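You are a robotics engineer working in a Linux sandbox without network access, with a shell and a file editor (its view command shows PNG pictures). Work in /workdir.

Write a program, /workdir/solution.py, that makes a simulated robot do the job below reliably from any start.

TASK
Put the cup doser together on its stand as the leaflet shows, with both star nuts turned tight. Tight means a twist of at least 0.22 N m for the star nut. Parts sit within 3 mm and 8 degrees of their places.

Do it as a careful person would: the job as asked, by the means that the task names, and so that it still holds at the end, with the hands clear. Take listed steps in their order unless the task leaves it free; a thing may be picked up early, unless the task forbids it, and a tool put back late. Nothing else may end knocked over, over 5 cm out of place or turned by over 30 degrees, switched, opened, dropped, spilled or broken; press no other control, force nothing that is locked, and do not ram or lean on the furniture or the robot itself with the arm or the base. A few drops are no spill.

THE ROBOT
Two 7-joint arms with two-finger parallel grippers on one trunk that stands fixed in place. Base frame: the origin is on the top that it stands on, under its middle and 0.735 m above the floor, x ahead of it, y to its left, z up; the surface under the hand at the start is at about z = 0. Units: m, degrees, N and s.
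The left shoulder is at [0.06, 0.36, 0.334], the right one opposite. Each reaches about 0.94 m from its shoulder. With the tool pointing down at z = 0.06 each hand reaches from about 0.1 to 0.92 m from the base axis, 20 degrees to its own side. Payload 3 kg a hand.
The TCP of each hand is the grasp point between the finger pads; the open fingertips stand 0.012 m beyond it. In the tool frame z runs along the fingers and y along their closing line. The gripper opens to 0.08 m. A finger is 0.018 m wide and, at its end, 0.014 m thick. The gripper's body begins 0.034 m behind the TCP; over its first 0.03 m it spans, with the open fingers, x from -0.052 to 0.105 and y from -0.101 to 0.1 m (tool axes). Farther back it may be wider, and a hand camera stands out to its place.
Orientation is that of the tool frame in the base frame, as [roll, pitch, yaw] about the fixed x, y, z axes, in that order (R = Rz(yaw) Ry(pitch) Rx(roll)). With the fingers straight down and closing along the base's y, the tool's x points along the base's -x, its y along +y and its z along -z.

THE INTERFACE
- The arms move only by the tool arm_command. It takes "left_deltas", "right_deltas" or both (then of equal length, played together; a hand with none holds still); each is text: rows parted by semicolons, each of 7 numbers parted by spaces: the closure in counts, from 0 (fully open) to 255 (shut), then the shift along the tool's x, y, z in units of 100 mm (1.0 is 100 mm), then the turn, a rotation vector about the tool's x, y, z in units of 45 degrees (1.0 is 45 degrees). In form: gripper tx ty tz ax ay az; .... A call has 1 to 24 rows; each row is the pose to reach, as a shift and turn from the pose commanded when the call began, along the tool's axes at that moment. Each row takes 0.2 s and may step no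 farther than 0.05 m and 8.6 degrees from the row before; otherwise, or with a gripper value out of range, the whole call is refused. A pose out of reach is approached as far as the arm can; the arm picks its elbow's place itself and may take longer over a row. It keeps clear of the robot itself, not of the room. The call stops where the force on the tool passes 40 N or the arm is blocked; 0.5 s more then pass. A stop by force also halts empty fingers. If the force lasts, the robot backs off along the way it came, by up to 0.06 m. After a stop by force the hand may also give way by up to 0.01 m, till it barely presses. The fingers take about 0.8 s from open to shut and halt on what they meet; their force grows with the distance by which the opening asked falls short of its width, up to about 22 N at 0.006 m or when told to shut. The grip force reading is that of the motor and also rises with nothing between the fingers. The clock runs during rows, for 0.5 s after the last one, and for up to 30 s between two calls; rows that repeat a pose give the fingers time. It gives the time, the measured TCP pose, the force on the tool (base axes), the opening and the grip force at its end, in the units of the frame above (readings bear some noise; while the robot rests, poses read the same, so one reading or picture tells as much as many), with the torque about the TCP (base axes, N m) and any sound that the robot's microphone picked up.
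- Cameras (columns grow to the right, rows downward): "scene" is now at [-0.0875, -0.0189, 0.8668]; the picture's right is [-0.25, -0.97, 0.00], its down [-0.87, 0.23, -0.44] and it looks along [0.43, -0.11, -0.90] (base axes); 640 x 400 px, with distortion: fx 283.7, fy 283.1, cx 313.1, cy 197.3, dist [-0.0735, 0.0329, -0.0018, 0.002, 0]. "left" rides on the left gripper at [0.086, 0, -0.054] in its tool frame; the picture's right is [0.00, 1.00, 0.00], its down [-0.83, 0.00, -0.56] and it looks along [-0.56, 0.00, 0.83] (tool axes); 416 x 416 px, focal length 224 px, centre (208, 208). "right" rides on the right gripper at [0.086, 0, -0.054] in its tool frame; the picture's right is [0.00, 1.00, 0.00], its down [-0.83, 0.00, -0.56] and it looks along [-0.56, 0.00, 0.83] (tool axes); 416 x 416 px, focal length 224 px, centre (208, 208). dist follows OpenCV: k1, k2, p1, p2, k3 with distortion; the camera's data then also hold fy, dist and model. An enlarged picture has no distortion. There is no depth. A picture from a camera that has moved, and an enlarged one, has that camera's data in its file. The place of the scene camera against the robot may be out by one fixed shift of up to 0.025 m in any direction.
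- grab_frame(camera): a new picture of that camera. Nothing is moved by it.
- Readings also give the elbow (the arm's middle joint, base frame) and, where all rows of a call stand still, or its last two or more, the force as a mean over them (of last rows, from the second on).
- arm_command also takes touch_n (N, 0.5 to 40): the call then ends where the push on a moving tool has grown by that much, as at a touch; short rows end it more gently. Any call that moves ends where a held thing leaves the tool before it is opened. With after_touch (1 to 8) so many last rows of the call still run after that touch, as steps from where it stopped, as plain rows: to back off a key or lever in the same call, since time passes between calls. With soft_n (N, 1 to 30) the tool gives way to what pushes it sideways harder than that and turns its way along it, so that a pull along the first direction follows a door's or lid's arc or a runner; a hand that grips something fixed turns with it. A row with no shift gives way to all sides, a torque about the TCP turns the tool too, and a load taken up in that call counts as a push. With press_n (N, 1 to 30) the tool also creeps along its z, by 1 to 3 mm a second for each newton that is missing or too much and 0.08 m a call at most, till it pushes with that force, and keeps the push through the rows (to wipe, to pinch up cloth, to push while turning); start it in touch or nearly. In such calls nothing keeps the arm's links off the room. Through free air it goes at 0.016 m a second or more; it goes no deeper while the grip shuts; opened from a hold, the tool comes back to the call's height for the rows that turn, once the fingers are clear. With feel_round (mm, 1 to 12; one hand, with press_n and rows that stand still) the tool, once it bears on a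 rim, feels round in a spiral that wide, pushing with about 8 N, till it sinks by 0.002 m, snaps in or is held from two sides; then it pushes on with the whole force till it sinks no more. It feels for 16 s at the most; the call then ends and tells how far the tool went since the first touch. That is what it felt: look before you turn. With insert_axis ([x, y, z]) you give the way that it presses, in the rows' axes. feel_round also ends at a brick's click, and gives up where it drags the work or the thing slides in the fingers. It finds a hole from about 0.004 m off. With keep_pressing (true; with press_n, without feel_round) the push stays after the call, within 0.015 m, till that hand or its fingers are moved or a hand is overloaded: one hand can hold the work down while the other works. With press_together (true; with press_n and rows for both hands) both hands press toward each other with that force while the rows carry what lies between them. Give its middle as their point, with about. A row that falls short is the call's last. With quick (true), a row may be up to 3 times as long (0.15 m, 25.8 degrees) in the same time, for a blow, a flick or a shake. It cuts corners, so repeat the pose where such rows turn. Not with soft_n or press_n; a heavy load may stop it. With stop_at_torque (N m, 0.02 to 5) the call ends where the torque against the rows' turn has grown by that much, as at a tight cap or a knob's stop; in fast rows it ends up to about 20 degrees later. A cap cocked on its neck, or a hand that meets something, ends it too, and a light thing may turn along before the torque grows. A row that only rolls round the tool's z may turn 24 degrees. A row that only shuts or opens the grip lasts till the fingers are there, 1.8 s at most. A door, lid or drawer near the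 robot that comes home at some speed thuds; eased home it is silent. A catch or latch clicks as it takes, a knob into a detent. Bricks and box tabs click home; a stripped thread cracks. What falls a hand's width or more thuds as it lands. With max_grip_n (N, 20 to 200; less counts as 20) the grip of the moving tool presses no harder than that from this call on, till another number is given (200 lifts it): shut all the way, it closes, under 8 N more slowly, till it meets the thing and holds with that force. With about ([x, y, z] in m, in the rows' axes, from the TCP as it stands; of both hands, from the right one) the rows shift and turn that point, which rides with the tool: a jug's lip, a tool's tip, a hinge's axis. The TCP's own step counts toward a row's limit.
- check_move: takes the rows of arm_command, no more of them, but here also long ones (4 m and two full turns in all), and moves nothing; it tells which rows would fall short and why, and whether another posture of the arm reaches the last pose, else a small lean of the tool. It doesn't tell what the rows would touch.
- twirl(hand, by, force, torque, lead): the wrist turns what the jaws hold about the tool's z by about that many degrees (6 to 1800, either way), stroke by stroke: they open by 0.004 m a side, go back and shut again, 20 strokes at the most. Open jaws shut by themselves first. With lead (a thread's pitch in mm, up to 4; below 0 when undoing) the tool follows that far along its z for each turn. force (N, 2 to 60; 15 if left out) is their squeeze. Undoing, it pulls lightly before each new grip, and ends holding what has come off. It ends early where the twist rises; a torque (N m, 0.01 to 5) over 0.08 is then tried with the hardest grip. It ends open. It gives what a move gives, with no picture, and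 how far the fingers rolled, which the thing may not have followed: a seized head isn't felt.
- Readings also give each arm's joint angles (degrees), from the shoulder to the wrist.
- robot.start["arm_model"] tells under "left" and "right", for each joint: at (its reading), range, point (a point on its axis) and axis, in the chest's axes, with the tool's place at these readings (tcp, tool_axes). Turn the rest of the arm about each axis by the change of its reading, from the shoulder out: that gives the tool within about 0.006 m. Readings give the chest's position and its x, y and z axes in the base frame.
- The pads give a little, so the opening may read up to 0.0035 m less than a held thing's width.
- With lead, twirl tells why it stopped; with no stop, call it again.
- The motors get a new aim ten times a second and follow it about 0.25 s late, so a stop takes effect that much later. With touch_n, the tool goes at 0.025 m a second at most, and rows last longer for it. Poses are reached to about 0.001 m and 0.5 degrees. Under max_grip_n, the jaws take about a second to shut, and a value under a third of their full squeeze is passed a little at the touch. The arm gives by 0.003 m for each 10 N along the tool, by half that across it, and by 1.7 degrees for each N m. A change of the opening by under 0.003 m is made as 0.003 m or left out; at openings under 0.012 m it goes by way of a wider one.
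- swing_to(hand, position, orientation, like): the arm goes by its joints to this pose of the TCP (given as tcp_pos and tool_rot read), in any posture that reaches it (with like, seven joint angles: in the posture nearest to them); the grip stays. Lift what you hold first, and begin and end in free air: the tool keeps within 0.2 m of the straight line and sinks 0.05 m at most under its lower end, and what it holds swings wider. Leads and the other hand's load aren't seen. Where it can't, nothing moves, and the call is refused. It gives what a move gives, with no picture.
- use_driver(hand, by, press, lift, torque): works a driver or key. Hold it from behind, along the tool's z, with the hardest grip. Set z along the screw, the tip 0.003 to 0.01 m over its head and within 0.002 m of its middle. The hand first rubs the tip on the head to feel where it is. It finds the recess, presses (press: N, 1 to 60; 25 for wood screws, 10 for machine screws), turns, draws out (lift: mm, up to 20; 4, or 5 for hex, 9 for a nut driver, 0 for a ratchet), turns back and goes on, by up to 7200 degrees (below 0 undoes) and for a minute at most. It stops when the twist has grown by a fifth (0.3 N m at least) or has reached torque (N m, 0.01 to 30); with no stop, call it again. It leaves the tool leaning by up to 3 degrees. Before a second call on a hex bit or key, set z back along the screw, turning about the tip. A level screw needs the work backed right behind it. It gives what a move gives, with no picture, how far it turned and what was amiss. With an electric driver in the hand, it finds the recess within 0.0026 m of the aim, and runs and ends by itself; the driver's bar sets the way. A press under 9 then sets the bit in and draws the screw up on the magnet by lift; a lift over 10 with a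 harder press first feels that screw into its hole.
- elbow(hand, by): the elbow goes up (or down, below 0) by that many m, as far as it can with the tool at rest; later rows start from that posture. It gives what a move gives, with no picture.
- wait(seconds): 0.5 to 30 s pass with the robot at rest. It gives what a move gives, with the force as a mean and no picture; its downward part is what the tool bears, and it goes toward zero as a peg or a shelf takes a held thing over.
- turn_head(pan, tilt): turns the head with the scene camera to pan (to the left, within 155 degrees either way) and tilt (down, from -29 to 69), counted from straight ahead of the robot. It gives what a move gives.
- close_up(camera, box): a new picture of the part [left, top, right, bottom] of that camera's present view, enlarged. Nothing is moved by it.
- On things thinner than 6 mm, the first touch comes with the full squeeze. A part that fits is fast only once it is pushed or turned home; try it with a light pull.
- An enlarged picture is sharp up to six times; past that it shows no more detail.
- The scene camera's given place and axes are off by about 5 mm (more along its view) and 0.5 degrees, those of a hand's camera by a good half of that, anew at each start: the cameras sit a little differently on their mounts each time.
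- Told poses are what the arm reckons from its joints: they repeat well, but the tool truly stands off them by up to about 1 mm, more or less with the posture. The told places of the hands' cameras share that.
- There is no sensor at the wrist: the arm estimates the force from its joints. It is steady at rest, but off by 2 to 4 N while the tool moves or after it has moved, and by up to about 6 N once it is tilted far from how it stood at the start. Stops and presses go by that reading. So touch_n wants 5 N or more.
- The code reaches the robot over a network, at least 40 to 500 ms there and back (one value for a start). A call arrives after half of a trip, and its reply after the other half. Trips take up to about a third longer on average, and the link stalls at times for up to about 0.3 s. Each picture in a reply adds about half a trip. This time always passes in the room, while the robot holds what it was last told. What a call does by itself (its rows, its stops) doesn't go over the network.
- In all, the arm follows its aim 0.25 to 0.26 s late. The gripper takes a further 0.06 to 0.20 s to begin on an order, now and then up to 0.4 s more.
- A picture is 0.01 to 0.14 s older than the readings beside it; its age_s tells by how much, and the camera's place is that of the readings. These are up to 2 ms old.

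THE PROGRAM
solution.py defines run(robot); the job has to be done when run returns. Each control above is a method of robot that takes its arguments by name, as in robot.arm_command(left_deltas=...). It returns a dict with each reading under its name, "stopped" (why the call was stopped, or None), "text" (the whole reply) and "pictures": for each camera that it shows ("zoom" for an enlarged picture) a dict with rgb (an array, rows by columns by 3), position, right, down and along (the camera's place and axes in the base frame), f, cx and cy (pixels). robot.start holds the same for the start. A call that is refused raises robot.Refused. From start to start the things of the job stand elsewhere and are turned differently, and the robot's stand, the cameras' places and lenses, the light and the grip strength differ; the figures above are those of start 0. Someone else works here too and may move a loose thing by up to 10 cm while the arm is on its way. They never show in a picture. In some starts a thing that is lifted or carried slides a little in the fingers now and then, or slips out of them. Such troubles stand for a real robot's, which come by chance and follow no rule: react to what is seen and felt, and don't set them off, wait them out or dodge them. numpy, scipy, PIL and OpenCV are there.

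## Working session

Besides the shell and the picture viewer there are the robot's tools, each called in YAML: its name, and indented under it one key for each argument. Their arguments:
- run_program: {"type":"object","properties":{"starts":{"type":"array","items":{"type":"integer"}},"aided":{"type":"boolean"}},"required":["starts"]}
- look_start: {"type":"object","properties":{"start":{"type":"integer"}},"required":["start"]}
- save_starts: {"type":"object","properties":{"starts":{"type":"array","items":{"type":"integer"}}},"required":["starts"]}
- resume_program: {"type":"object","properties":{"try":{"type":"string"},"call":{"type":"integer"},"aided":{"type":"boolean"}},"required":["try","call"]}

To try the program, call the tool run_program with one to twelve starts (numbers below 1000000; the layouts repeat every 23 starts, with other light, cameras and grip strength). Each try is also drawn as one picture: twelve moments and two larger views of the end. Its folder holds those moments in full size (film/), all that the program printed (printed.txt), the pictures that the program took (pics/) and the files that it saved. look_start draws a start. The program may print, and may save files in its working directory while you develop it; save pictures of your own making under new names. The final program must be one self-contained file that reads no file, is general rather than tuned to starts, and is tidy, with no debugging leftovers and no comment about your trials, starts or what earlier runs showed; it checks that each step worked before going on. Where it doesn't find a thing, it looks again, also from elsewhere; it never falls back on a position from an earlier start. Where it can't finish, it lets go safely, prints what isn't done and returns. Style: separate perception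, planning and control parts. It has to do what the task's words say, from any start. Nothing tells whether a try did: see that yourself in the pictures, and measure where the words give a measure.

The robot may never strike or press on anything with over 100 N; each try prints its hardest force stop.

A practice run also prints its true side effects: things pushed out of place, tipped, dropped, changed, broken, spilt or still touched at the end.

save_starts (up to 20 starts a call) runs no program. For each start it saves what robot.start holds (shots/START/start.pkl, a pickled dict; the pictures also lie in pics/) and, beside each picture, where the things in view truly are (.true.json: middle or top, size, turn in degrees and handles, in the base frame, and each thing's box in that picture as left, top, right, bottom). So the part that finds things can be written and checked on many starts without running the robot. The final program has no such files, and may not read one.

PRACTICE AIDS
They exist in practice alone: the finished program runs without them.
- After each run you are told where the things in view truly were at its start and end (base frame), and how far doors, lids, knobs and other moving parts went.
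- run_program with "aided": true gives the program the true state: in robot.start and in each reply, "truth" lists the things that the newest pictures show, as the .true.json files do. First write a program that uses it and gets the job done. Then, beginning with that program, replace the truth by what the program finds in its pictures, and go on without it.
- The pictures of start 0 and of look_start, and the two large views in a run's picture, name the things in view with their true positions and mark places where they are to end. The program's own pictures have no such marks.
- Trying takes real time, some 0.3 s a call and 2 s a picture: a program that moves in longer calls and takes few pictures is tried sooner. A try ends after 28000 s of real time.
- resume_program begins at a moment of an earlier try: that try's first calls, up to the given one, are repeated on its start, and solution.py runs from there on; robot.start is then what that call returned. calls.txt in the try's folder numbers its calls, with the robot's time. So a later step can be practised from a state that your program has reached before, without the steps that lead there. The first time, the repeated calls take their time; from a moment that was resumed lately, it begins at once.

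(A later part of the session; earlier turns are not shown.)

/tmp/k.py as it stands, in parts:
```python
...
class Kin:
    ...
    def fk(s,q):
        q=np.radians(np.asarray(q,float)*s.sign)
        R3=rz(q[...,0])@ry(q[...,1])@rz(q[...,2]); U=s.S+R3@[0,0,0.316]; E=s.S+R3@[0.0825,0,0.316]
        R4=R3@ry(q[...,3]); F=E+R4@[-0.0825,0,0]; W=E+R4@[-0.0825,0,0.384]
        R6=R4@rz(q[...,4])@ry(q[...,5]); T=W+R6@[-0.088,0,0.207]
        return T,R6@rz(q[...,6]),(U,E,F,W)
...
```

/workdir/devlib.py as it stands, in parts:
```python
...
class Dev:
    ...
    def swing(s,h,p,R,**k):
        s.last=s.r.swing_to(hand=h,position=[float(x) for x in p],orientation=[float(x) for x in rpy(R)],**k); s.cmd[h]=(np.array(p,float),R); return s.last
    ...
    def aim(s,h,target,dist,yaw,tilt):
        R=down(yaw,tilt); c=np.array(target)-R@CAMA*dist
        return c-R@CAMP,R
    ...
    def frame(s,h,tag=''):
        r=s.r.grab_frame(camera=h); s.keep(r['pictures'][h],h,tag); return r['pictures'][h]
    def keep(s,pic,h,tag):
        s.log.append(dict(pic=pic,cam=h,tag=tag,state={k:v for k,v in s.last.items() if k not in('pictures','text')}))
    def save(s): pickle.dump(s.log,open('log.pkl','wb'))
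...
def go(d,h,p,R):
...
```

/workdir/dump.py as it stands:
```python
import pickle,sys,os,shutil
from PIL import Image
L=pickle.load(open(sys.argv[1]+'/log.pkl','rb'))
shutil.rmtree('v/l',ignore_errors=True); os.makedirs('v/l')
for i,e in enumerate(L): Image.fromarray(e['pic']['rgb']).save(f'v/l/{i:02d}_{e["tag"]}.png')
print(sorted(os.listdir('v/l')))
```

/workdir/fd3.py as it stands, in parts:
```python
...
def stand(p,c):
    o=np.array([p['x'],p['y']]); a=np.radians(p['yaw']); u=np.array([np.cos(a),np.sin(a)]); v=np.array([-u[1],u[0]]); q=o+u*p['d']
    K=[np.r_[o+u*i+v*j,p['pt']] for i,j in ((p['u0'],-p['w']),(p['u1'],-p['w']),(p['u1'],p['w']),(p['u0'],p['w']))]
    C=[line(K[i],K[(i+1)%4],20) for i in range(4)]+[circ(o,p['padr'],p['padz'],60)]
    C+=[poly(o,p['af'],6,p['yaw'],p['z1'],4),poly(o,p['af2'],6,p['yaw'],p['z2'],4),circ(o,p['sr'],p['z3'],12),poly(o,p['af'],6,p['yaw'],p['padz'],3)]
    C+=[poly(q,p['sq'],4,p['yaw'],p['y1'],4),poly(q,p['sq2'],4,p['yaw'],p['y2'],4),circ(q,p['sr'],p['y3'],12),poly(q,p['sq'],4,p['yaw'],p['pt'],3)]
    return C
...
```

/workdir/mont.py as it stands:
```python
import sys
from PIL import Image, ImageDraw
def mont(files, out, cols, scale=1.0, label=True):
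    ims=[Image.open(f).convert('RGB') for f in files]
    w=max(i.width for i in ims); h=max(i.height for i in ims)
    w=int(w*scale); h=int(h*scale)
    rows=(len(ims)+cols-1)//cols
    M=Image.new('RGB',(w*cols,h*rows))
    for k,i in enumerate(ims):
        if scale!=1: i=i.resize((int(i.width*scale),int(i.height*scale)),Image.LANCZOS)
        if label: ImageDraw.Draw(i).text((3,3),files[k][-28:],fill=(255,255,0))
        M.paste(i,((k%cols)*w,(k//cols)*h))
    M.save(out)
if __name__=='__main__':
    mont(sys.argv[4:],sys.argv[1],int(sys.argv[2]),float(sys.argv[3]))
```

View /workdir/v/a.png

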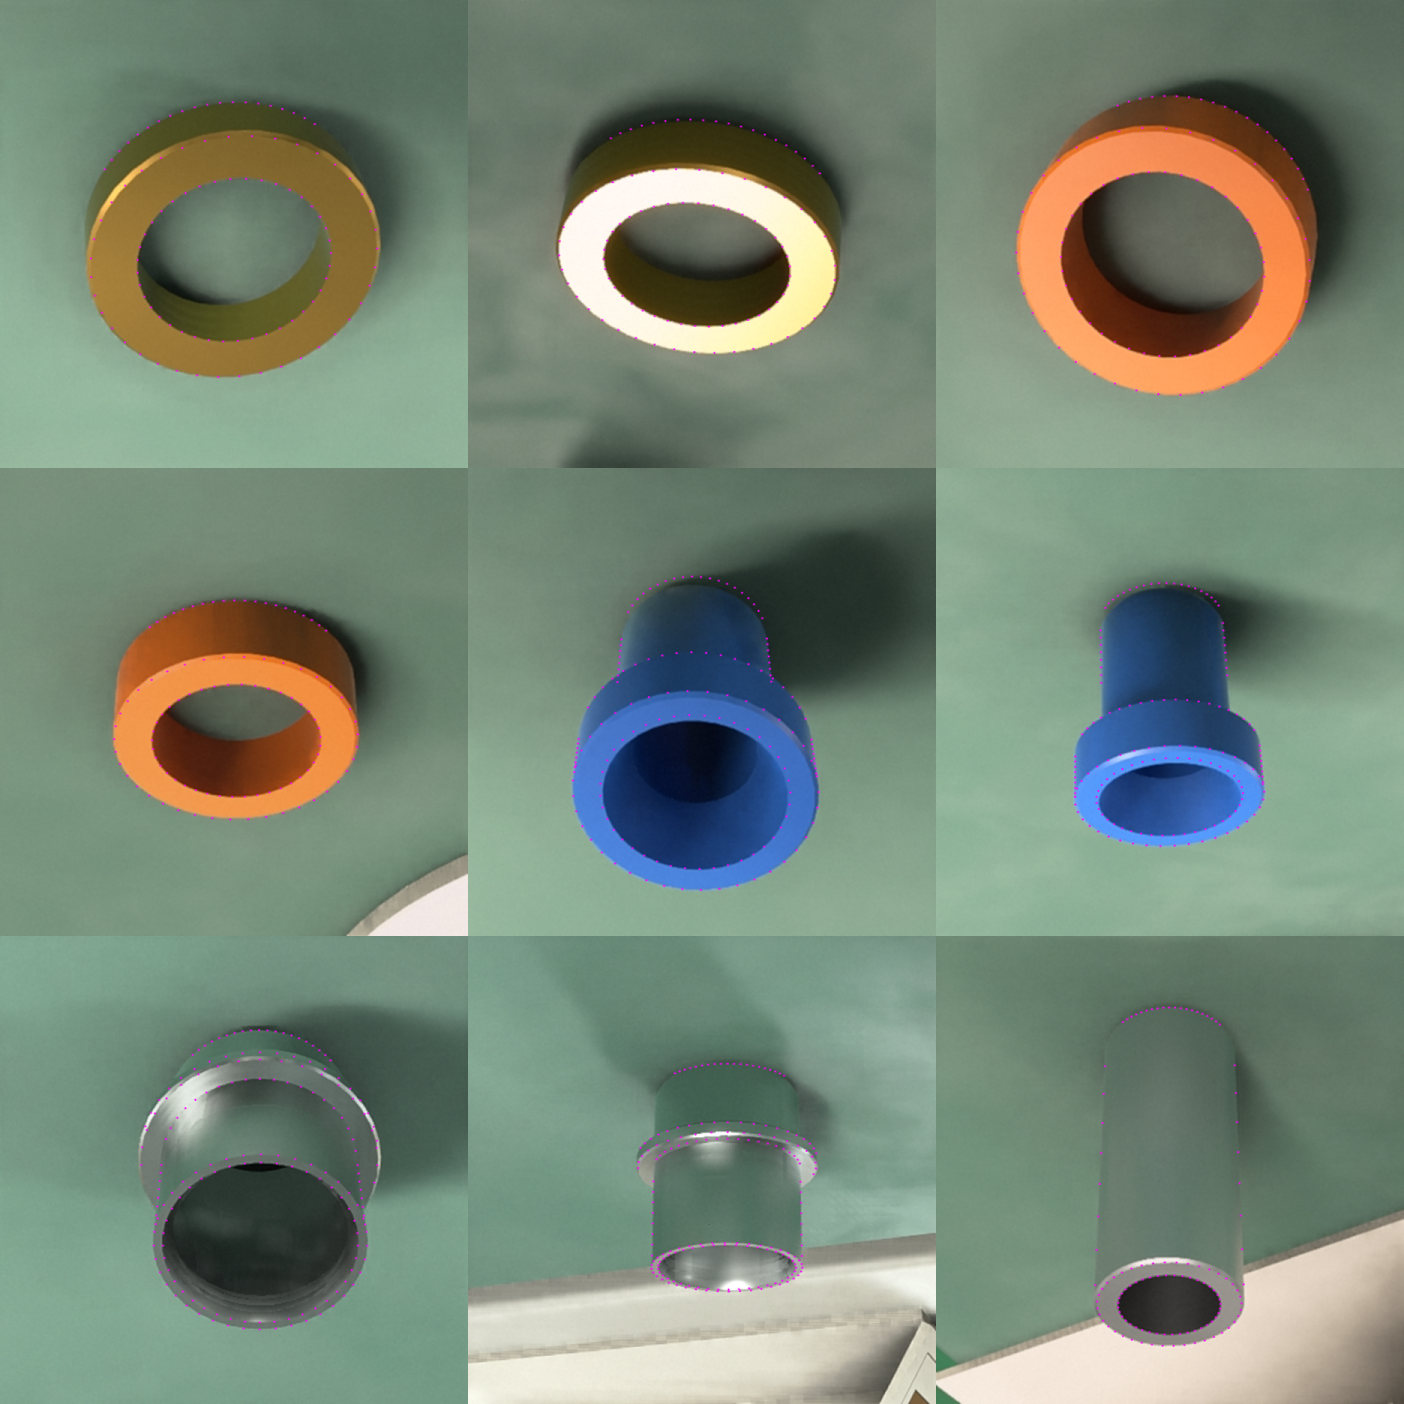

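View /workdir/v/b.png

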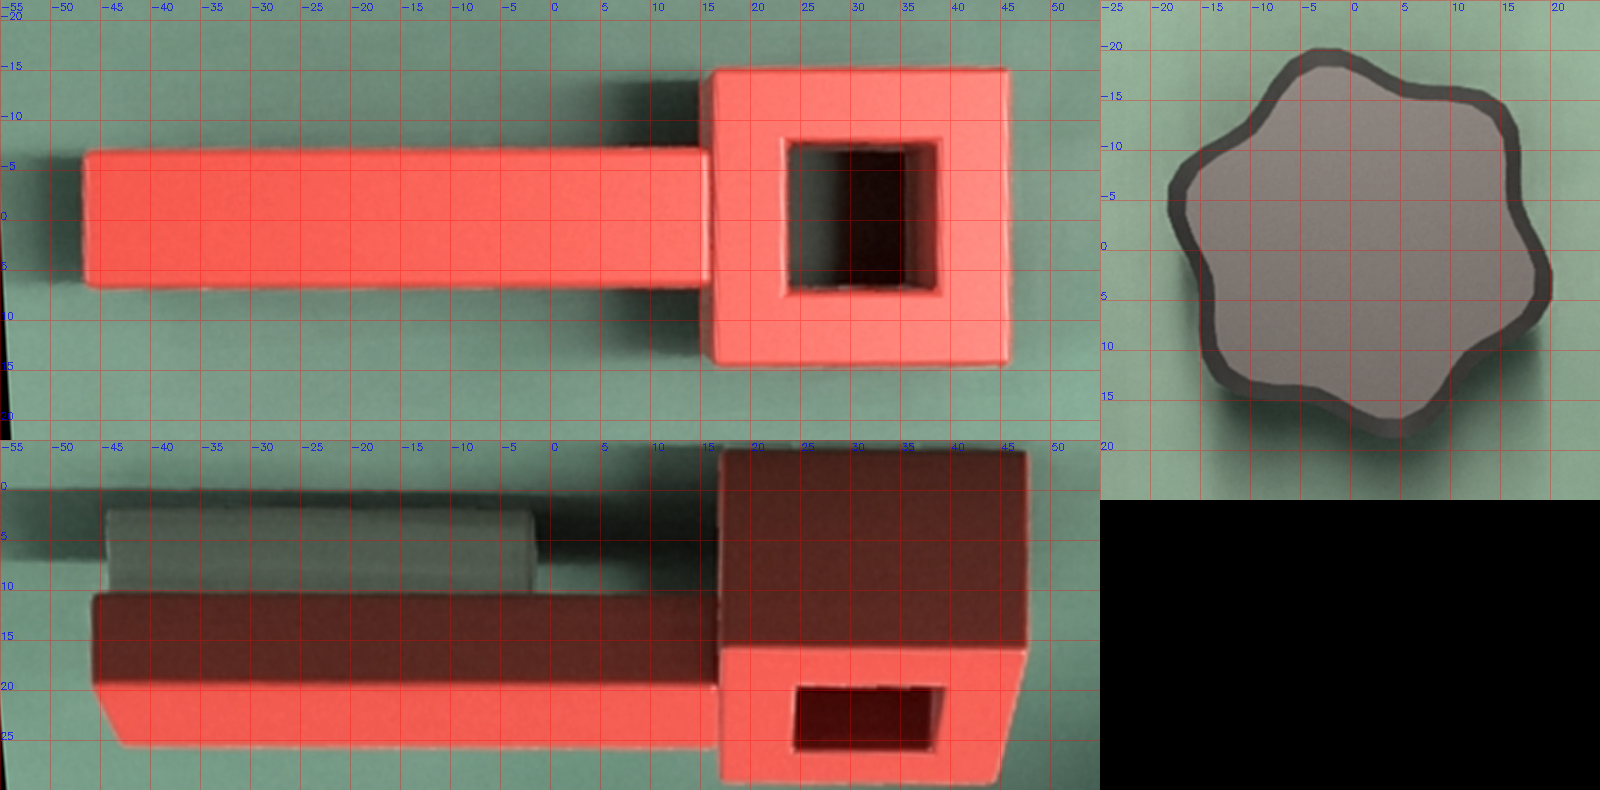

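```bash
cd /workdir; cat > exp3.py <<'EOF'
def goq(d,h,q,n=2):
    K=Kin(h); q0=np.array(d.last[h+'_joint angles']); q=np.array(q,float)
    for f in np.arange(1,n+1)/n:
        qq=q0+(q-q0)*f; p,R,_=K.fk(qq)
        d.swing(h,p,R,like=[float(x) for x in qq])
    print(d.last['t'],h,p.round(3),d.last[h+'_joint angles'])
def run(robot):
    d=Dev(robot)
    try:
        for h in ('left','right'): goq(d,h,[-90,5,0,95,0,80,0])
        d.last=robot.turn_head(pan=0,tilt=65); print(d.last['pictures'].keys())
        r=robot.close_up(camera='scene',box=[0,0,640,400]); d.keep(r['pictures']['zoom'],'scene','all')
        for v in (85,200):
            for u in (30,152,274,396):
                r=robot.close_up(camera='scene',box=[u,v,u+213,v+133]); d.keep(r['pictures']['zoom'],'scene','tile')
        if abs(robot.start['left_tcp_pos'][0]-0.5352)<0.001:
            goq(d,'left',[20,-20,0,130,0,70,0])
            for yaw,tilt,dist in ((-130,25,0.42),(-165,20,0.42),(-90,20,0.3)):
                p,R=d.aim('left',[0,0,0.08],dist,yaw,tilt)
                if go(d,'left',p,R): d.frame('left','mast')
    finally: d.save()
EOF
cat /tmp/k.py devlib.py exp3.py > solution.py
```

```text
(no output)
```

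run_program:
  starts: [0,1,2,3,4,5,6,7,8,9,10,11]

```text
start 0: the program ran to its end; ended at 14 s after 14 calls; force stops 0; side effects: none; picture: runs/007_start0/film.png
truly, at the start (base frame, m): thrust ring middle [0.231, 0.03, 0.005], turned -116.0 degrees; cup disc middle [0.434, 0.091, 0.013], turned -88.0 degrees; dose spacer middle [0.274, -0.558, 0.007], turned 88.0 degrees; liner disc middle [0.417, -0.481, 0.013], turned -91.0 degrees; dosing cup middle [0.399, 0.228, 0.019], turned 143.0 degrees; dosing cup middle [0.122, 0.216, 0.019], turned 88.0 degrees; cup liner middle [0.2, -0.183, 0.02], turned 78.0 degrees; dosing cup middle [0.272, 0.153, 0.019], turned -29.0 degrees; cup liner middle [0.571, -0.486, 0.02], turned -121.0 degrees; dosing cup middle [0.211, -0.058, 0.019], turned 106.0 degrees; cup liner middle [0.464, -0.697, 0.02], turned 78.0 degrees; dosing cup middle [0.593, 0.1, 0.019], turned -73.0 degrees; cup liner middle [0.238, -0.35, 0.02], turned -174.0 degrees; dosing cup middle [0.624, 0.166, 0.019], turned 16.0 degrees; cup liner middle [0.524, -0.35, 0.02], turned -103.0 degrees; post sleeve middle [0.525, -0.218, 0.036], turned 23.0 degrees
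truly, at the end (base frame, m): thrust ring middle [0.231, 0.03, 0.005], turned -116.0 degrees; cup disc middle [0.434, 0.091, 0.013], turned -88.0 degrees; liner disc middle [0.417, -0.481, 0.013], turned -91.0 degrees; dosing cup middle [0.399, 0.228, 0.019], turned 143.0 degrees; dosing cup middle [0.122, 0.216, 0.019], turned 88.0 degrees; cup liner middle [0.2, -0.183, 0.02], turned 78.0 degrees; dosing cup middle [0.272, 0.153, 0.019], turned -29.0 degrees; cup liner middle [0.571, -0.486, 0.02], turned -121.0 degrees; dosing cup middle [0.211, -0.058, 0.019], turned 106.0 degrees; cup liner middle [0.464, -0.697, 0.02], turned 78.0 degrees; dosing cup middle [0.593, 0.1, 0.019], turned -73.0 degrees; cup liner middle [0.238, -0.35, 0.02], turned -174.0 degrees; dosing cup middle [0.624, 0.166, 0.019], turned 16.0 degrees; cup liner middle [0.524, -0.35, 0.02], turned -103.0 degrees; post sleeve middle [0.525, -0.218, 0.036], turned 23.0 degrees; leaf scraper middle [0.181, -0.121, 0.01], turned -1.0 degrees
5.5 left [0.06  0.95  0.449] [-78.6, 5.0, -11.9, 95.1, 1.0, 80.0, -0.5]
10.0 right [ 0.06  -0.95   0.449] [-82.4, 5.1, -8.1, 94.9, 0.7, 80.1, -0.8]
dict_keys([])

start 1: the program ran to its end; ended at 15 s after 14 calls; force stops 0; side effects: none; picture: runs/007_start1/film.png
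truly, at the start (base frame, m): thrust ring middle [0.247, -0.254, 0.005], turned -90.0 degrees; cup disc middle [0.304, 0.161, 0.013], turned -179.0 degrees; dose spacer middle [0.195, -0.167, 0.007], turned -100.0 degrees; liner disc middle [0.389, -0.325, 0.013], turned 76.0 degrees; dosing cup middle [0.236, -0.053, 0.019], turned 85.0 degrees; cup liner middle [0.494, -0.122, 0.02], turned -167.0 degrees; dosing cup middle [0.502, 0.226, 0.019], turned -83.0 degrees; cup liner middle [0.614, -0.584, 0.02], turned -126.0 degrees; dosing cup middle [0.197, 0.003, 0.019], turned -172.0 degrees; cup liner middle [0.624, -0.408, 0.02], turned -41.0 degrees; dosing cup middle [0.335, 0.043, 0.019], turned 10.0 degrees; cup liner middle [0.447, -0.568, 0.02], turned 107.0 degrees; dosing cup middle [0.156, 0.182, 0.019], turned -22.0 degrees; cup liner middle [0.418, -0.47, 0.02], turned -64.0 degrees; dosing cup middle [0.5, 0.135, 0.019], turned -121.0 degrees; cup liner middle [0.528, -0.294, 0.02], turned -50.0 degrees
truly, at the end (base frame, m): thrust ring middle [0.247, -0.254, 0.005], turned -90.0 degrees; cup disc middle [0.304, 0.161, 0.013], turned -179.0 degrees; dose spacer middle [0.195, -0.167, 0.007], turned -100.0 degrees; liner disc middle [0.389, -0.325, 0.013], turned 76.0 degrees; dosing cup middle [0.236, -0.053, 0.019], turned 85.0 degrees; cup liner middle [0.494, -0.122, 0.02], turned -167.0 degrees; dosing cup middle [0.502, 0.226, 0.019], turned -83.0 degrees; cup liner middle [0.614, -0.584, 0.02], turned -126.0 degrees; dosing cup middle [0.197, 0.003, 0.019], turned -172.0 degrees; cup liner middle [0.624, -0.408, 0.02], turned -41.0 degrees; dosing cup middle [0.335, 0.043, 0.019], turned 10.0 degrees; cup liner middle [0.447, -0.568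, 0.02], turned 107.0 degrees; dosing cup middle [0.156, 0.182, 0.019], turned -22.0 degrees; cup liner middle [0.418, -0.47, 0.02], turned -64.0 degrees; dosing cup middle [0.5, 0.135, 0.019], turned -121.0 degrees; cup liner middle [0.528, -0.294, 0.02], turned -50.0 degrees
4.9 left [0.06  0.95  0.449] [-83.3, 5.0, -7.1, 95.1, 0.5, 80.0, -0.4]
10.5 right [ 0.06  -0.95   0.449] [-87.5, 4.9, -2.5, 95.2, 0.0, 79.9, 0.1]
dict_keys([])

start 2: the program ran to its end; ended at 16 s after 14 calls; force stops 0; side effects: none; picture: runs/007_start2/film.png
truly, at the start (base frame, m): thrust ring middle [0.299, 0.388, 0.005], turned 120.0 degrees; cup disc middle [0.425, 0.155, 0.013], turned -90.0 degrees; dose spacer middle [0.535, -0.195, 0.007], turned -125.0 degrees; liner disc middle [0.391, -0.316, 0.013], turned -104.0 degrees; dosing cup middle [0.386, 0.329, 0.019], turned -37.0 degrees; cup liner middle [0.451, -0.564, 0.02], turned -121.0 degrees; dosing cup middle [0.216, 0.223, 0.019], turned 153.0 degrees; cup liner middle [0.243, -0.551, 0.02], turned -168.0 degrees; dosing cup middle [0.179, 0.122, 0.019], turned -27.0 degrees; cup liner middle [0.445, -0.47, 0.02], turned 40.0 degrees; dosing cup middle [0.569, 0.207, 0.019], turned -59.0 degrees; cup liner middle [0.233, -0.217, 0.02], turned 103.0 degrees; dosing cup middle [0.275, 0.31, 0.019], turned -85.0 degrees; cup liner middle [0.219, -0.389, 0.02], turned 124.0 degrees; dosing cup middle [0.263, 0.129, 0.019], turned 97.0 degrees; cup liner middle [0.62, -0.521, 0.02], turned -78.0 degrees
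truly, at the end (base frame, m): thrust ring middle [0.299, 0.388, 0.005], turned 120.0 degrees; cup disc middle [0.425, 0.155, 0.013], turned -90.0 degrees; dose spacer middle [0.535, -0.195, 0.007], turned -125.0 degrees; liner disc middle [0.391, -0.316, 0.013], turned -104.0 degrees; dosing cup middle [0.386, 0.329, 0.019], turned -37.0 degrees; cup liner middle [0.451, -0.564, 0.02], turned -121.0 degrees; dosing cup middle [0.216, 0.223, 0.019], turned 153.0 degrees; dosing cup middle [0.179, 0.122, 0.019], turned -27.0 degrees; cup liner middle [0.445, -0.47, 0.02], turned 40.0 degrees; dosing cup middle [0.569, 0.207, 0.019], turned -59.0 degrees; cup liner middle [0.233, -0.217, 0.02], turned 103.0 degrees; dosing cup middle [0.275, 0.31, 0.019], turned -85.0 degrees; cup liner middle [0.219, -0.389, 0.02], turned 124.0 degrees; dosing cup middle [0.263, 0.129, 0.019], turned 97.0 degrees; cup liner middle [0.62, -0.521, 0.02], turned -78.0 degrees; post sleeve middle [0.608, -0.434, 0.036], turned -111.0 degrees
4.8 left [0.06  0.95  0.449] [-81.9, 5.0, -8.5, 95.0, 0.8, 80.1, -0.7]
11.8 right [ 0.06  -0.95   0.449] [-85.5, 5.1, -4.7, 94.8, 0.5, 80.1, -0.2]
dict_keys([])

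start 3: the program ran to its end; ended at 13 s after 14 calls; force stops 0; side effects: none; picture: runs/007_start3/film.png
truly, at the start (base frame, m): thrust ring middle [0.022, 0.219, 0.005], turned 47.0 degrees; cup disc middle [0.351, 0.269, 0.013], turned -76.0 degrees; dose spacer middle [0.003, -0.121, 0.007], turned 58.0 degrees; liner disc middle [0.295, -0.254, 0.013], turned -83.0 degrees; dosing cup middle [0.175, 0.144, 0.019], turned -59.0 degrees; cup liner middle [0.2, -0.091, 0.02], turned 156.0 degrees; dosing cup middle [0.605, 0.446, 0.019], turned 7.0 degrees; cup liner middle [0.375, -0.379, 0.02], turned 167.0 degrees; dosing cup middle [0.292, 0.565, 0.019], turned -37.0 degrees; cup liner middle [0.33, -0.463, 0.02], turned 175.0 degrees; dosing cup middle [0.434, 0.436, 0.019], turned -38.0 degrees; cup liner middle [0.433, -0.371, 0.02], turned -105.0 degrees; dosing cup middle [0.237, 0.5, 0.019], turned 102.0 degrees; cup liner middle [0.505, -0.344, 0.02], turned -78.0 degrees; dosing cup middle [0.332, 0.409, 0.019], turned -171.0 degrees; cup liner middle [0.471, -0.482, 0.02], turned 100.0 degrees
truly, at the end (base frame, m): thrust ring middle [0.022, 0.219, 0.005], turned 47.0 degrees; cup disc middle [0.351, 0.269, 0.013], turned -76.0 degrees; dose spacer middle [0.003, -0.121, 0.007], turned 58.0 degrees; liner disc middle [0.295, -0.254, 0.013], turned -83.0 degrees; dosing cup middle [0.175, 0.144, 0.019], turned -59.0 degrees; cup liner middle [0.2, -0.091, 0.02], turned 156.0 degrees; dosing cup middle [0.605, 0.446, 0.019], turned 7.0 degrees; cup liner middle [0.375, -0.379, 0.02], turned 167.0 degrees; dosing cup middle [0.292, 0.565, 0.019], turned -37.0 degrees; cup liner middle [0.33, -0.463, 0.02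], turned 175.0 degrees; dosing cup middle [0.434, 0.436, 0.019], turned -38.0 degrees; cup liner middle [0.433, -0.371, 0.02], turned -105.0 degrees; dosing cup middle [0.237, 0.5, 0.019], turned 102.0 degrees; cup liner middle [0.505, -0.344, 0.02], turned -78.0 degrees; dosing cup middle [0.332, 0.409, 0.019], turned -171.0 degrees; cup liner middle [0.471, -0.482, 0.02], turned 100.0 degrees
3.9 left [0.06  0.95  0.449] [-79.5, 5.3, -11.1, 94.7, 1.2, 80.3, -0.7]
10.4 right [ 0.06  -0.95   0.449] [-84.0, 5.1, -6.3, 95.0, 0.5, 80.1, -0.3]
dict_keys([])

start 4: the program ran to its end; ended at 12 s after 14 calls; force stops 0; side effects: none; picture: runs/007_start4/film.png
truly, at the start (base frame, m): thrust ring middle [0.219, 0.104, 0.005], turned -69.0 degrees; cup disc middle [0.375, 0.253, 0.013], turned 88.0 degrees; dose spacer middle [0.671, -0.251, 0.007], turned -15.0 degrees; liner disc middle [0.445, -0.286, 0.013], turned -86.0 degrees; dosing cup middle [0.536, 0.391, 0.019], turned -65.0 degrees; cup liner middle [0.218, -0.282, 0.02], turned 117.0 degrees; dosing cup middle [0.243, 0.259, 0.019], turned 107.0 degrees; cup liner middle [0.382, -0.486, 0.02], turned -27.0 degrees; dosing cup middle [0.091, 0.2, 0.019], turned 24.0 degrees; cup liner middle [0.301, -0.179, 0.02], turned 130.0 degrees; dosing cup middle [0.11, 0.029, 0.019], turned 16.0 degrees; cup liner middle [0.174, -0.108, 0.02], turned 80.0 degrees; dosing cup middle [0.42, 0.4, 0.019], turned -135.0 degrees; cup liner middle [0.279, -0.326, 0.02], turned 17.0 degrees; dosing cup middle [0.299, 0.43, 0.019], turned 157.0 degrees; post sleeve middle [0.506, -0.133, 0.036], turned -32.0 degrees
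truly, at the end (base frame, m): thrust ring middle [0.219, 0.104, 0.005], turned -69.0 degrees; cup disc middle [0.375, 0.253, 0.013], turned 88.0 degrees; dose spacer middle [0.671, -0.251, 0.007], turned -15.0 degrees; liner disc middle [0.445, -0.286, 0.013], turned -86.0 degrees; dosing cup middle [0.536, 0.391, 0.019], turned -65.0 degrees; cup liner middle [0.218, -0.282, 0.02], turned 117.0 degrees; dosing cup middle [0.243, 0.259, 0.019], turned 107.0 degrees; cup liner middle [0.382, -0.486, 0.02], turned -27.0 degrees; dosing cup middle [0.091, 0.2, 0.019], turned 24.0 degrees; cup liner middle [0.301, -0.179, 0.02], turned 130.0 degrees; dosing cup middle [0.11, 0.029, 0.019], turned 16.0 degrees; cup liner middle [0.174, -0.108, 0.02], turned 80.0 degrees; dosing cup middle [0.42, 0.4, 0.019], turned -135.0 degrees; cup liner middle [0.279, -0.326, 0.02], turned 17.0 degrees; dosing cup middle [0.299, 0.43, 0.019], turned 157.0 degrees; post sleeve middle [0.506, -0.133, 0.036], turned -32.0 degrees
3.8 left [0.06  0.95  0.449] [-78.6, 5.1, -12.0, 95.0, 0.9, 79.9, -0.6]
9.6 right [ 0.06  -0.95   0.449] [-82.4, 4.8, -7.8, 95.2, 0.5, 79.7, -0.2]
dict_keys([])

start 5: the program ran to its end; ended at 17 s after 14 calls; force stops 0; side effects: none; picture: runs/007_start5/film.png
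truly, at the start (base frame, m): thrust ring middle [0.271, 0.395, 0.005], turned 13.0 degrees; cup disc middle [0.401, 0.336, 0.013], turned -82.0 degrees; dose spacer middle [0.114, -0.179, 0.007], turned 89.0 degrees; liner disc middle [0.441, -0.192, 0.013], turned 9.0 degrees; dosing cup middle [0.237, 0.088, 0.019], turned -105.0 degrees; cup liner middle [0.305, -0.251, 0.02], turned 125.0 degrees; dosing cup middle [0.19, 0.46, 0.019], turned -84.0 degrees; cup liner middle [0.138, 0.04, 0.02], turned -3.0 degrees; dosing cup middle [0.464, 0.627, 0.019], turned -125.0 degrees; cup liner middle [0.291, -0.314, 0.02], turned 149.0 degrees; dosing cup middle [0.202, 0.537, 0.019], turned -141.0 degrees; cup liner middle [0.182, -0.075, 0.02], turned 144.0 degrees; dosing cup middle [0.481, 0.5, 0.019], turned 86.0 degrees; cup liner middle [0.541, -0.409, 0.02], turned 21.0 degrees; dosing cup middle [0.285, 0.469, 0.019], turned -140.0 degrees; cup liner middle [0.605, -0.326, 0.02], turned -35.0 degrees
truly, at the end (base frame, m): thrust ring middle [0.271, 0.395, 0.005], turned 13.0 degrees; cup disc middle [0.401, 0.336, 0.013], turned -82.0 degrees; dose spacer middle [0.114, -0.179, 0.007], turned 89.0 degrees; liner disc middle [0.441, -0.192, 0.013], turned 9.0 degrees; dosing cup middle [0.237, 0.088, 0.019], turned -105.0 degrees; cup liner middle [0.305, -0.251, 0.02], turned 125.0 degrees; dosing cup middle [0.19, 0.46, 0.019], turned -84.0 degrees; cup liner middle [0.138, 0.04, 0.02], turned -3.0 degrees; dosing cup middle [0.464, 0.627, 0.019], turned -125.0 degrees; cup liner middle [0.291, -0.314, 0.02], turned 149.0 degrees; dosing cup middle [0.202, 0.537, 0.019], turned -141.0 degrees; cup liner middle [0.182, -0.075, 0.02], turned 144.0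 degrees; dosing cup middle [0.481, 0.5, 0.019], turned 86.0 degrees; cup liner middle [0.541, -0.409, 0.02], turned 21.0 degrees; dosing cup middle [0.285, 0.469, 0.019], turned -140.0 degrees; cup liner middle [0.605, -0.326, 0.02], turned -35.0 degrees
4.5 left [0.06  0.95  0.449] [-80.4, 4.9, -9.9, 95.3, 1.0, 79.7, -0.5]
10.3 right [ 0.06  -0.95   0.449] [-82.1, 5.2, -8.4, 94.8, 0.8, 80.2, -0.9]
dict_keys([])

start 6: the program ran to its end; ended at 19 s after 14 calls; force stops 0; side effects: none; picture: runs/007_start6/film.png
truly, at the start (base frame, m): cup disc middle [0.373, 0.233, 0.013], turned -68.0 degrees; dose spacer middle [0.509, -0.096, 0.007], turned 172.0 degrees; liner disc middle [0.239, -0.431, 0.013], turned -117.0 degrees; dosing cup middle [0.575, 0.355, 0.019], turned -156.0 degrees; cup liner middle [0.395, -0.415, 0.02], turned -2.0 degrees; dosing cup middle [0.227, 0.279, 0.019], turned -100.0 degrees; cup liner middle [0.38, -0.308, 0.02], turned 171.0 degrees; dosing cup middle [0.518, 0.468, 0.019], turned -164.0 degrees; cup liner middle [0.629, -0.301, 0.02], turned -25.0 degrees; dosing cup middle [0.205, 0.381, 0.019], turned 143.0 degrees; cup liner middle [0.528, -0.498, 0.02], turned -153.0 degrees; dosing cup middle [0.487, 0.385, 0.019], turned -48.0 degrees; cup liner middle [0.264, -0.16, 0.02], turned 68.0 degrees; dosing cup middle [0.42, 0.411, 0.019], turned -80.0 degrees; cup liner middle [0.323, -0.268, 0.02], turned 103.0 degrees; post sleeve middle [0.158, -0.088, 0.036], turned -102.0 degrees
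truly, at the end (base frame, m): thrust ring middle [0.217, 0.483, 0.005], turned 36.0 degrees; cup disc middle [0.373, 0.233, 0.013], turned -68.0 degrees; dose spacer middle [0.509, -0.096, 0.007], turned 172.0 degrees; liner disc middle [0.239, -0.431, 0.013], turned -117.0 degrees; dosing cup middle [0.575, 0.355, 0.019], turned -156.0 degrees; cup liner middle [0.395, -0.415, 0.02], turned -2.0 degrees; dosing cup middle [0.227, 0.279, 0.019], turned -100.0 degrees; cup liner middle [0.38, -0.308, 0.02], turned 171.0 degrees; dosing cup middle [0.518, 0.468, 0.019], turned -164.0 degrees; cup liner middle [0.629, -0.301, 0.02], turned -25.0 degrees; dosing cup middle [0.205, 0.381, 0.019], turned 143.0 degrees; cup liner middle [0.528, -0.498, 0.02], turned -153.0 degrees; dosing cup middle [0.487, 0.385, 0.019], turned -48.0 degrees; cup liner middle [0.264, -0.16, 0.02], turned 68.0 degrees; dosing cup middle [0.42, 0.411, 0.019], turned -80.0 degrees; cup liner middle [0.323, -0.268, 0.02], turned 103.0 degrees
4.7 left [0.06  0.95  0.449] [-87.4, 5.1, -2.6, 95.0, 0.4, 80.1, 0.0]
11.3 right [ 0.06  -0.95   0.449] [-78.6, 4.8, -12.0, 95.4, 1.0, 79.9, -0.8]
dict_keys([])

start 7: the program ran to its end; ended at 13 s after 14 calls; force stops 0; side effects: none; picture: runs/007_start7/film.png
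truly, at the start (base frame, m): thrust ring middle [0.229, 0.107, 0.005], turned 63.0 degrees; cup disc middle [0.376, 0.368, 0.013], turned -87.0 degrees; dose spacer middle [0.254, -0.162, 0.007], turned -19.0 degrees; liner disc middle [0.404, -0.168, 0.013], turned -91.0 degrees; dosing cup middle [0.178, -0.002, 0.019], turned 168.0 degrees; cup liner middle [0.14, -0.085, 0.02], turned 37.0 degrees; dosing cup middle [0.363, 0.55, 0.019], turned 47.0 degrees; cup liner middle [0.156, -0.252, 0.02], turned 86.0 degrees; dosing cup middle [0.291, 0.572, 0.019], turned 90.0 degrees; cup liner middle [0.213, -0.244, 0.02], turned -174.0 degrees; dosing cup middle [0.704, 0.37, 0.019], turned 36.0 degrees; cup liner middle [0.422, -0.405, 0.02], turned 91.0 degrees; dosing cup middle [0.514, 0.595, 0.019], turned -163.0 degrees; cup liner middle [0.323, -0.304, 0.02], turned 137.0 degrees; dosing cup middle [0.202, 0.413, 0.019], turned -10.0 degrees; cup liner middle [0.483, -0.35, 0.02], turned -2.0 degrees
truly, at the end (base frame, m): thrust ring middle [0.229, 0.107, 0.005], turned 63.0 degrees; cup disc middle [0.376, 0.368, 0.013], turned -87.0 degrees; dose spacer middle [0.254, -0.162, 0.007], turned -19.0 degrees; liner disc middle [0.404, -0.168, 0.013], turned -91.0 degrees; dosing cup middle [0.178, -0.002, 0.019], turned 168.0 degrees; cup liner middle [0.14, -0.085, 0.02], turned 37.0 degrees; dosing cup middle [0.363, 0.55, 0.019], turned 47.0 degrees; cup liner middle [0.156, -0.252, 0.02], turned 86.0 degrees; dosing cup middle [0.291, 0.572, 0.019], turned 90.0 degrees; cup liner middle [0.213, -0.244, 0.02], turned -174.0 degrees; dosing cup middle [0.704, 0.37, 0.019], turned 36.0 degrees; cup liner middle [0.422, -0.405, 0.02], turned 91.0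 degrees; dosing cup middle [0.514, 0.595, 0.019], turned -163.0 degrees; cup liner middle [0.323, -0.304, 0.02], turned 137.0 degrees; dosing cup middle [0.202, 0.413, 0.019], turned -10.0 degrees; cup liner middle [0.483, -0.35, 0.02], turned -2.0 degrees
4.2 left [0.06  0.95  0.449] [-88.1, 5.0, -2.0, 95.0, 0.2, 79.9, -0.1]
10.8 right [ 0.06  -0.95   0.449] [-82.4, 5.2, -8.0, 94.8, 0.7, 80.2, -0.4]
dict_keys([])

start 8: the program ran to its end; ended at 21 s after 14 calls; force stops 0; side effects: none; picture: runs/007_start8/film.png
truly, at the start (base frame, m): thrust ring middle [0.197, -0.015, 0.005], turned -102.0 degrees; cup disc middle [0.427, 0.187, 0.013], turned -55.0 degrees; dose spacer middle [0.324, -0.519, 0.007], turned 55.0 degrees; liner disc middle [0.393, -0.39, 0.013], turned -87.0 degrees; dosing cup middle [0.128, -0.026, 0.019], turned -72.0 degrees; cup liner middle [0.272, -0.339, 0.02], turned 39.0 degrees; dosing cup middle [0.216, -0.113, 0.019], turned 24.0 degrees; dosing cup middle [0.292, 0.347, 0.019], turned 155.0 degrees; cup liner middle [0.333, -0.251, 0.02], turned 175.0 degrees; dosing cup middle [0.106, 0.069, 0.019], turned 88.0 degrees; cup liner middle [0.594, -0.514, 0.02], turned 72.0 degrees; dosing cup middle [0.49, 0.418, 0.019], turned 13.0 degrees; cup liner middle [0.472, -0.512, 0.02], turned -131.0 degrees; dosing cup middle [0.368, 0.409, 0.019], turned -130.0 degrees; cup liner middle [0.473, -0.634, 0.02], turned -45.0 degrees; post sleeve middle [0.656, -0.376, 0.036], turned 76.0 degrees
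truly, at the end (base frame, m): thrust ring middle [0.197, -0.015, 0.005], turned -102.0 degrees; cup disc middle [0.427, 0.187, 0.013], turned -55.0 degrees; dose spacer middle [0.324, -0.519, 0.007], turned 55.0 degrees; liner disc middle [0.393, -0.39, 0.013], turned -87.0 degrees; dosing cup middle [0.128, -0.026, 0.019], turned -72.0 degrees; cup liner middle [0.272, -0.339, 0.02], turned 39.0 degrees; dosing cup middle [0.216, -0.113, 0.019], turned 24.0 degrees; dosing cup middle [0.292, 0.347, 0.019], turned 155.0 degrees; cup liner middle [0.333, -0.251, 0.02], turned 175.0 degrees; dosing cup middle [0.106, 0.069, 0.019], turned 88.0 degrees; cup liner middle [0.594, -0.514, 0.02], turned 72.0 degrees; dosing cup middle [0.49, 0.418, 0.019], turned 13.0 degrees; cup liner middle [0.472, -0.512, 0.02], turned -131.0 degrees; dosing cup middle [0.368, 0.409, 0.019], turned -130.0 degrees; cup liner middle [0.473, -0.634, 0.02], turned -45.0 degrees; post sleeve middle [0.656, -0.376, 0.036], turned 76.0 degrees
5.8 left [0.06  0.95  0.449] [-80.6, 4.9, -9.9, 95.2, 0.9, 80.0, -0.6]
11.8 right [ 0.06  -0.95   0.449] [-86.9, 4.9, -3.2, 95.1, 0.4, 80.1, -0.5]
dict_keys([])

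start 9: the program ran to its end; ended at 13 s after 14 calls; force stops 0; side effects: none; picture: runs/007_start9/film.png
truly, at the start (base frame, m): thrust ring middle [0.235, -0.188, 0.005], turned -62.0 degrees; cup disc middle [0.433, 0.1, 0.013], turned -18.0 degrees; dose spacer middle [0.225, -0.323, 0.007], turned 34.0 degrees; liner disc middle [0.408, -0.497, 0.013], turned 89.0 degrees; dosing cup middle [0.159, -0.064, 0.019], turned 20.0 degrees; cup liner middle [0.559, -0.514, 0.02], turned -76.0 degrees; dosing cup middle [0.334, -0.042, 0.019], turned 105.0 degrees; dosing cup middle [0.273, -0.011, 0.019], turned -88.0 degrees; cup liner middle [0.555, -0.634, 0.02], turned 145.0 degrees; dosing cup middle [0.441, 0.286, 0.019], turned 161.0 degrees; cup liner middle [0.364, -0.744, 0.02], turned -25.0 degrees; dosing cup middle [0.074, 0.124, 0.019], turned -125.0 degrees; cup liner middle [0.308, -0.65, 0.02], turned 56.0 degrees; dosing cup middle [0.219, 0.104, 0.019], turned 20.0 degrees; cup liner middle [0.399, -0.653, 0.02], turned 84.0 degrees; post sleeve middle [0.532, -0.307, 0.036], turned -140.0 degrees
truly, at the end (base frame, m): thrust ring middle [0.235, -0.188, 0.005], turned -62.0 degrees; cup disc middle [0.433, 0.1, 0.013], turned -18.0 degrees; dose spacer middle [0.225, -0.323, 0.007], turned 34.0 degrees; liner disc middle [0.408, -0.497, 0.013], turned 89.0 degrees; dosing cup middle [0.159, -0.064, 0.019], turned 20.0 degrees; cup liner middle [0.559, -0.514, 0.02], turned -76.0 degrees; dosing cup middle [0.334, -0.042, 0.019], turned 105.0 degrees; dosing cup middle [0.273, -0.011, 0.019], turned -88.0 degrees; cup liner middle [0.555, -0.634, 0.02], turned 145.0 degrees; dosing cup middle [0.441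, 0.286, 0.019], turned 161.0 degrees; cup liner middle [0.364, -0.744, 0.02], turned -25.0 degrees; dosing cup middle [0.074, 0.124, 0.019], turned -125.0 degrees; dosing cup middle [0.219, 0.104, 0.019], turned 20.0 degrees; cup liner middle [0.399, -0.653, 0.02], turned 84.0 degrees; post sleeve middle [0.532, -0.307, 0.036], turned -140.0 degrees; leaf scraper middle [0.591, 0.088, 0.01], turned -108.0 degrees
5.9 left [0.06  0.95  0.449] [-86.3, 5.2, -3.9, 94.6, 0.3, 80.4, -0.4]
10.8 right [ 0.06  -0.95   0.449] [-86.8, 5.2, -3.2, 94.7, 0.1, 80.3, -0.2]
dict_keys([])

start 10: the program ran to its end; ended at 38 s after 23 calls; force stops 0; side effects: none; picture: runs/007_start10/film.png
truly, at the start (base frame, m): thrust ring middle [0.233, -0.059, 0.005], turned -9.0 degrees; cup disc middle [0.429, 0.09, 0.013], turned -97.0 degrees; dose spacer middle [0.105, -0.145, 0.007], turned 164.0 degrees; liner disc middle [0.396, -0.438, 0.013], turned -6.0 degrees; dosing cup middle [0.272, 0.102, 0.019], turned -9.0 degrees; cup liner middle [0.319, -0.756, 0.02], turned -71.0 degrees; dosing cup middle [0.085, -0.01, 0.019], turned 28.0 degrees; cup liner middle [0.203, -0.326, 0.02], turned 30.0 degrees; dosing cup middle [0.39, 0.33, 0.019], turned 172.0 degrees; dosing cup middle [0.491, 0.249, 0.019], turned -120.0 degrees; dosing cup middle [0.278, 0.008, 0.019], turned -125.0 degrees; dosing cup middle [0.58, 0.128, 0.019], turned -12.0 degrees; cup liner middle [0.564, -0.548, 0.02], turned -111.0 degrees; post sleeve middle [0.386, -0.614, 0.036], turned -177.0 degrees; leaf scraper middle [0.533, -0.255, 0.01], turned -61.0 degrees; star nut middle [0.232, -0.246, 0.011], turned -172.0 degrees
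truly, at the end (base frame, m): thrust ring middle [0.233, -0.059, 0.005], turned -9.0 degrees; cup disc middle [0.429, 0.09, 0.013], turned -97.0 degrees; dose spacer middle [0.105, -0.145, 0.007], turned 164.0 degrees; liner disc middle [0.396, -0.438, 0.013], turned -6.0 degrees; dosing cup middle [0.272, 0.102, 0.019], turned -9.0 degrees; cup liner middle [0.319, -0.756, 0.02], turned -71.0 degrees; dosing cup middle [0.085, -0.01, 0.019], turned 28.0 degrees; cup liner middle [0.203, -0.326, 0.02], turned 30.0 degrees; dosing cup middle [0.39, 0.33, 0.019], turned 172.0 degrees; dosing cup middle [0.491, 0.249, 0.019], turned -120.0 degrees; cup liner middle [0.189, -0.533, 0.02], turned 88.0 degrees; dosing cup middle [0.278, 0.008, 0.019], turned -125.0 degrees; cup liner middle [0.189, -0.445, 0.02], turned -96.0 degrees; dosing cup middle [0.58, 0.128, 0.019], turned -12.0 degrees; cup liner middle [0.564, -0.548, 0.02], turned -111.0 degrees; post sleeve middle [0.386, -0.614, 0.036], turned -177.0 degrees
5.9 left [0.06  0.95  0.449] [-87.2, 4.6, -2.9, 95.5, 0.3, 79.8, -0.1]
11.6 right [ 0.06  -0.95   0.449] [-86.7, 4.9, -3.2, 95.0, 0.2, 80.1, -0.1]
dict_keys([])
24.5 left [0.48  0.207 0.398] [19.2, -20.1, 0.6, 130.2, 0.3, 69.8, -0.5]
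refused [0.1671812  0.19923879 0.28233762] it found no way there; nothing moved
28.9 left [0.2332 0.0625 0.3042] [0.2334, 0.0631, 0.3038] [  51.  -30.   -1.  152.   19.   68. -123.] [51.9, -29.9, -1.1, 152.0, 19.3, 67.5, -123.2] None
       [0.2335, 0.0632, 0.3038] [179.9, 20.2, 14.8] [180.  20.  15.]
36.1 left [-0.      0.1441  0.2341] [-0.0001, 0.1442, 0.2336] [ 118.  -33.    2.  165.  163.  -32. -137.] [121.9, -33.1, 0.0, 165.0, 160.1, -32.6, -132.5] None
       [-0.0001, 0.1442, 0.2336] [179.9, 20.0, 90.2] [-180.   20.   90.]

start 11: the program ran to its end; ended at 19 s after 14 calls; force stops 0; side effects: none; picture: runs/007_start11/film.png
truly, at the start (base frame, m): thrust ring middle [0.258, -0.002, 0.005], turned -142.0 degrees; cup disc middle [0.406, 0.085, 0.013], turned -83.0 degrees; dose spacer middle [0.238, -0.339, 0.007], turned -76.0 degrees; liner disc middle [0.375, -0.524, 0.013], turned -12.0 degrees; dosing cup middle [0.353, 0.301, 0.019], turned 72.0 degrees; cup liner middle [0.194, -0.462, 0.02], turned -106.0 degrees; dosing cup middle [0.166, -0.198, 0.019], turned -118.0 degrees; cup liner middle [0.477, -0.71, 0.02], turned 173.0 degrees; dosing cup middle [0.275, 0.194, 0.019], turned -115.0 degrees; cup liner middle [0.661, -0.596, 0.02], turned 10.0 degrees; dosing cup middle [0.27, 0.077, 0.019], turned 115.0 degrees; cup liner middle [0.577, -0.552, 0.02], turned -29.0 degrees; dosing cup middle [0.176, 0.217, 0.019], turned -127.0 degrees; dosing cup middle [0.461, -0.066, 0.019], turned -4.0 degrees; cup liner middle [0.593, -0.429, 0.02], turned -139.0 degrees; post sleeve middle [0.525, -0.224, 0.036], turned 52.0 degrees
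truly, at the end (base frame, m): thrust ring middle [0.258, -0.002, 0.005], turned -142.0 degrees; cup disc middle [0.406, 0.085, 0.013], turned -83.0 degrees; dose spacer middle [0.238, -0.339, 0.007], turned -76.0 degrees; liner disc middle [0.375, -0.524, 0.013], turned -12.0 degrees; dosing cup middle [0.353, 0.301, 0.019], turned 72.0 degrees; cup liner middle [0.194, -0.462, 0.02], turned -106.0 degrees; dosing cup middle [0.166, -0.198, 0.019], turned -118.0 degrees; cup liner middle [0.477, -0.71, 0.02], turned 173.0 degrees; dosing cup middle [0.275, 0.194, 0.019], turned -115.0 degrees; cup liner middle [0.661, -0.596, 0.02], turned 10.0 degrees; dosing cup middle [0.27, 0.077, 0.019], turned 115.0 degrees; cup liner middle [0.577, -0.552, 0.02], turned -29.0 degrees; dosing cup middle [0.176, 0.217, 0.019], turned -127.0 degrees; dosing cup middle [0.461, -0.066, 0.019], turned -4.0 degrees; cup liner middle [0.593, -0.429, 0.02], turned -139.0 degrees; post sleeve middle [0.525, -0.224, 0.036], turned 52.0 degrees
4.9 left [0.06  0.95  0.449] [-86.1, 5.0, -4.2, 95.0, 0.3, 80.1, -0.2]
11.4 right [ 0.06  -0.95   0.449] [-86.2, 4.8, -3.8, 95.4, 0.1, 79.8, -0.2]
dict_keys([])
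```

```bash
ls /workdir/runs
```

```text
002_start0
003_start8
004_start10
005_start8
006_start8
007_start0
007_start1
007_start10
007_start11
007_start2
007_start3
007_start4
007_start5
007_start6
007_start7
007_start8
007_start9
```

```bash
cd /workdir
python3 dump.py runs/007_start10 >/dev/null; python3 mont.py v/a.png 3 0.75 v/l/*.png; python3 - <<'EOF'
import pickle
L=pickle.load(open('runs/007_start10/log.pkl','rb'))
for e in L[:3]: print({k:v for k,v in e['pic'].items() if k!='rgb'})
EOF
```

```text
{'position': array([-8.74e-02, -1.00e-04,  8.65e-01]), 'right': array([-0.0025, -1.    ,  0.    ]), 'down': array([-0.9068,  0.0022, -0.4215]), 'along': array([ 0.4215, -0.001 , -0.9068]), 'f': 312.7, 'cx': 315.2, 'cy': 194.4, 'age_s': 0.049}
{'position': array([-8.74e-02, -1.00e-04,  8.65e-01]), 'right': array([-0.0025, -1.    ,  0.    ]), 'down': array([-0.9068,  0.0022, -0.4215]), 'along': array([ 0.4215, -0.001 , -0.9068]), 'f': 935.4, 'cx': 839.6, 'cy': 332.7, 'age_s': 0.031}
{'position': array([-8.74e-02, -1.00e-04,  8.65e-01]), 'right': array([-0.0025, -1.    ,  0.    ]), 'down': array([-0.9068,  0.0022, -0.4215]), 'along': array([ 0.4215, -0.001 , -0.9068]), 'f': 960.9, 'cx': 484.5, 'cy': 334.8, 'age_s': 0.037}
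```

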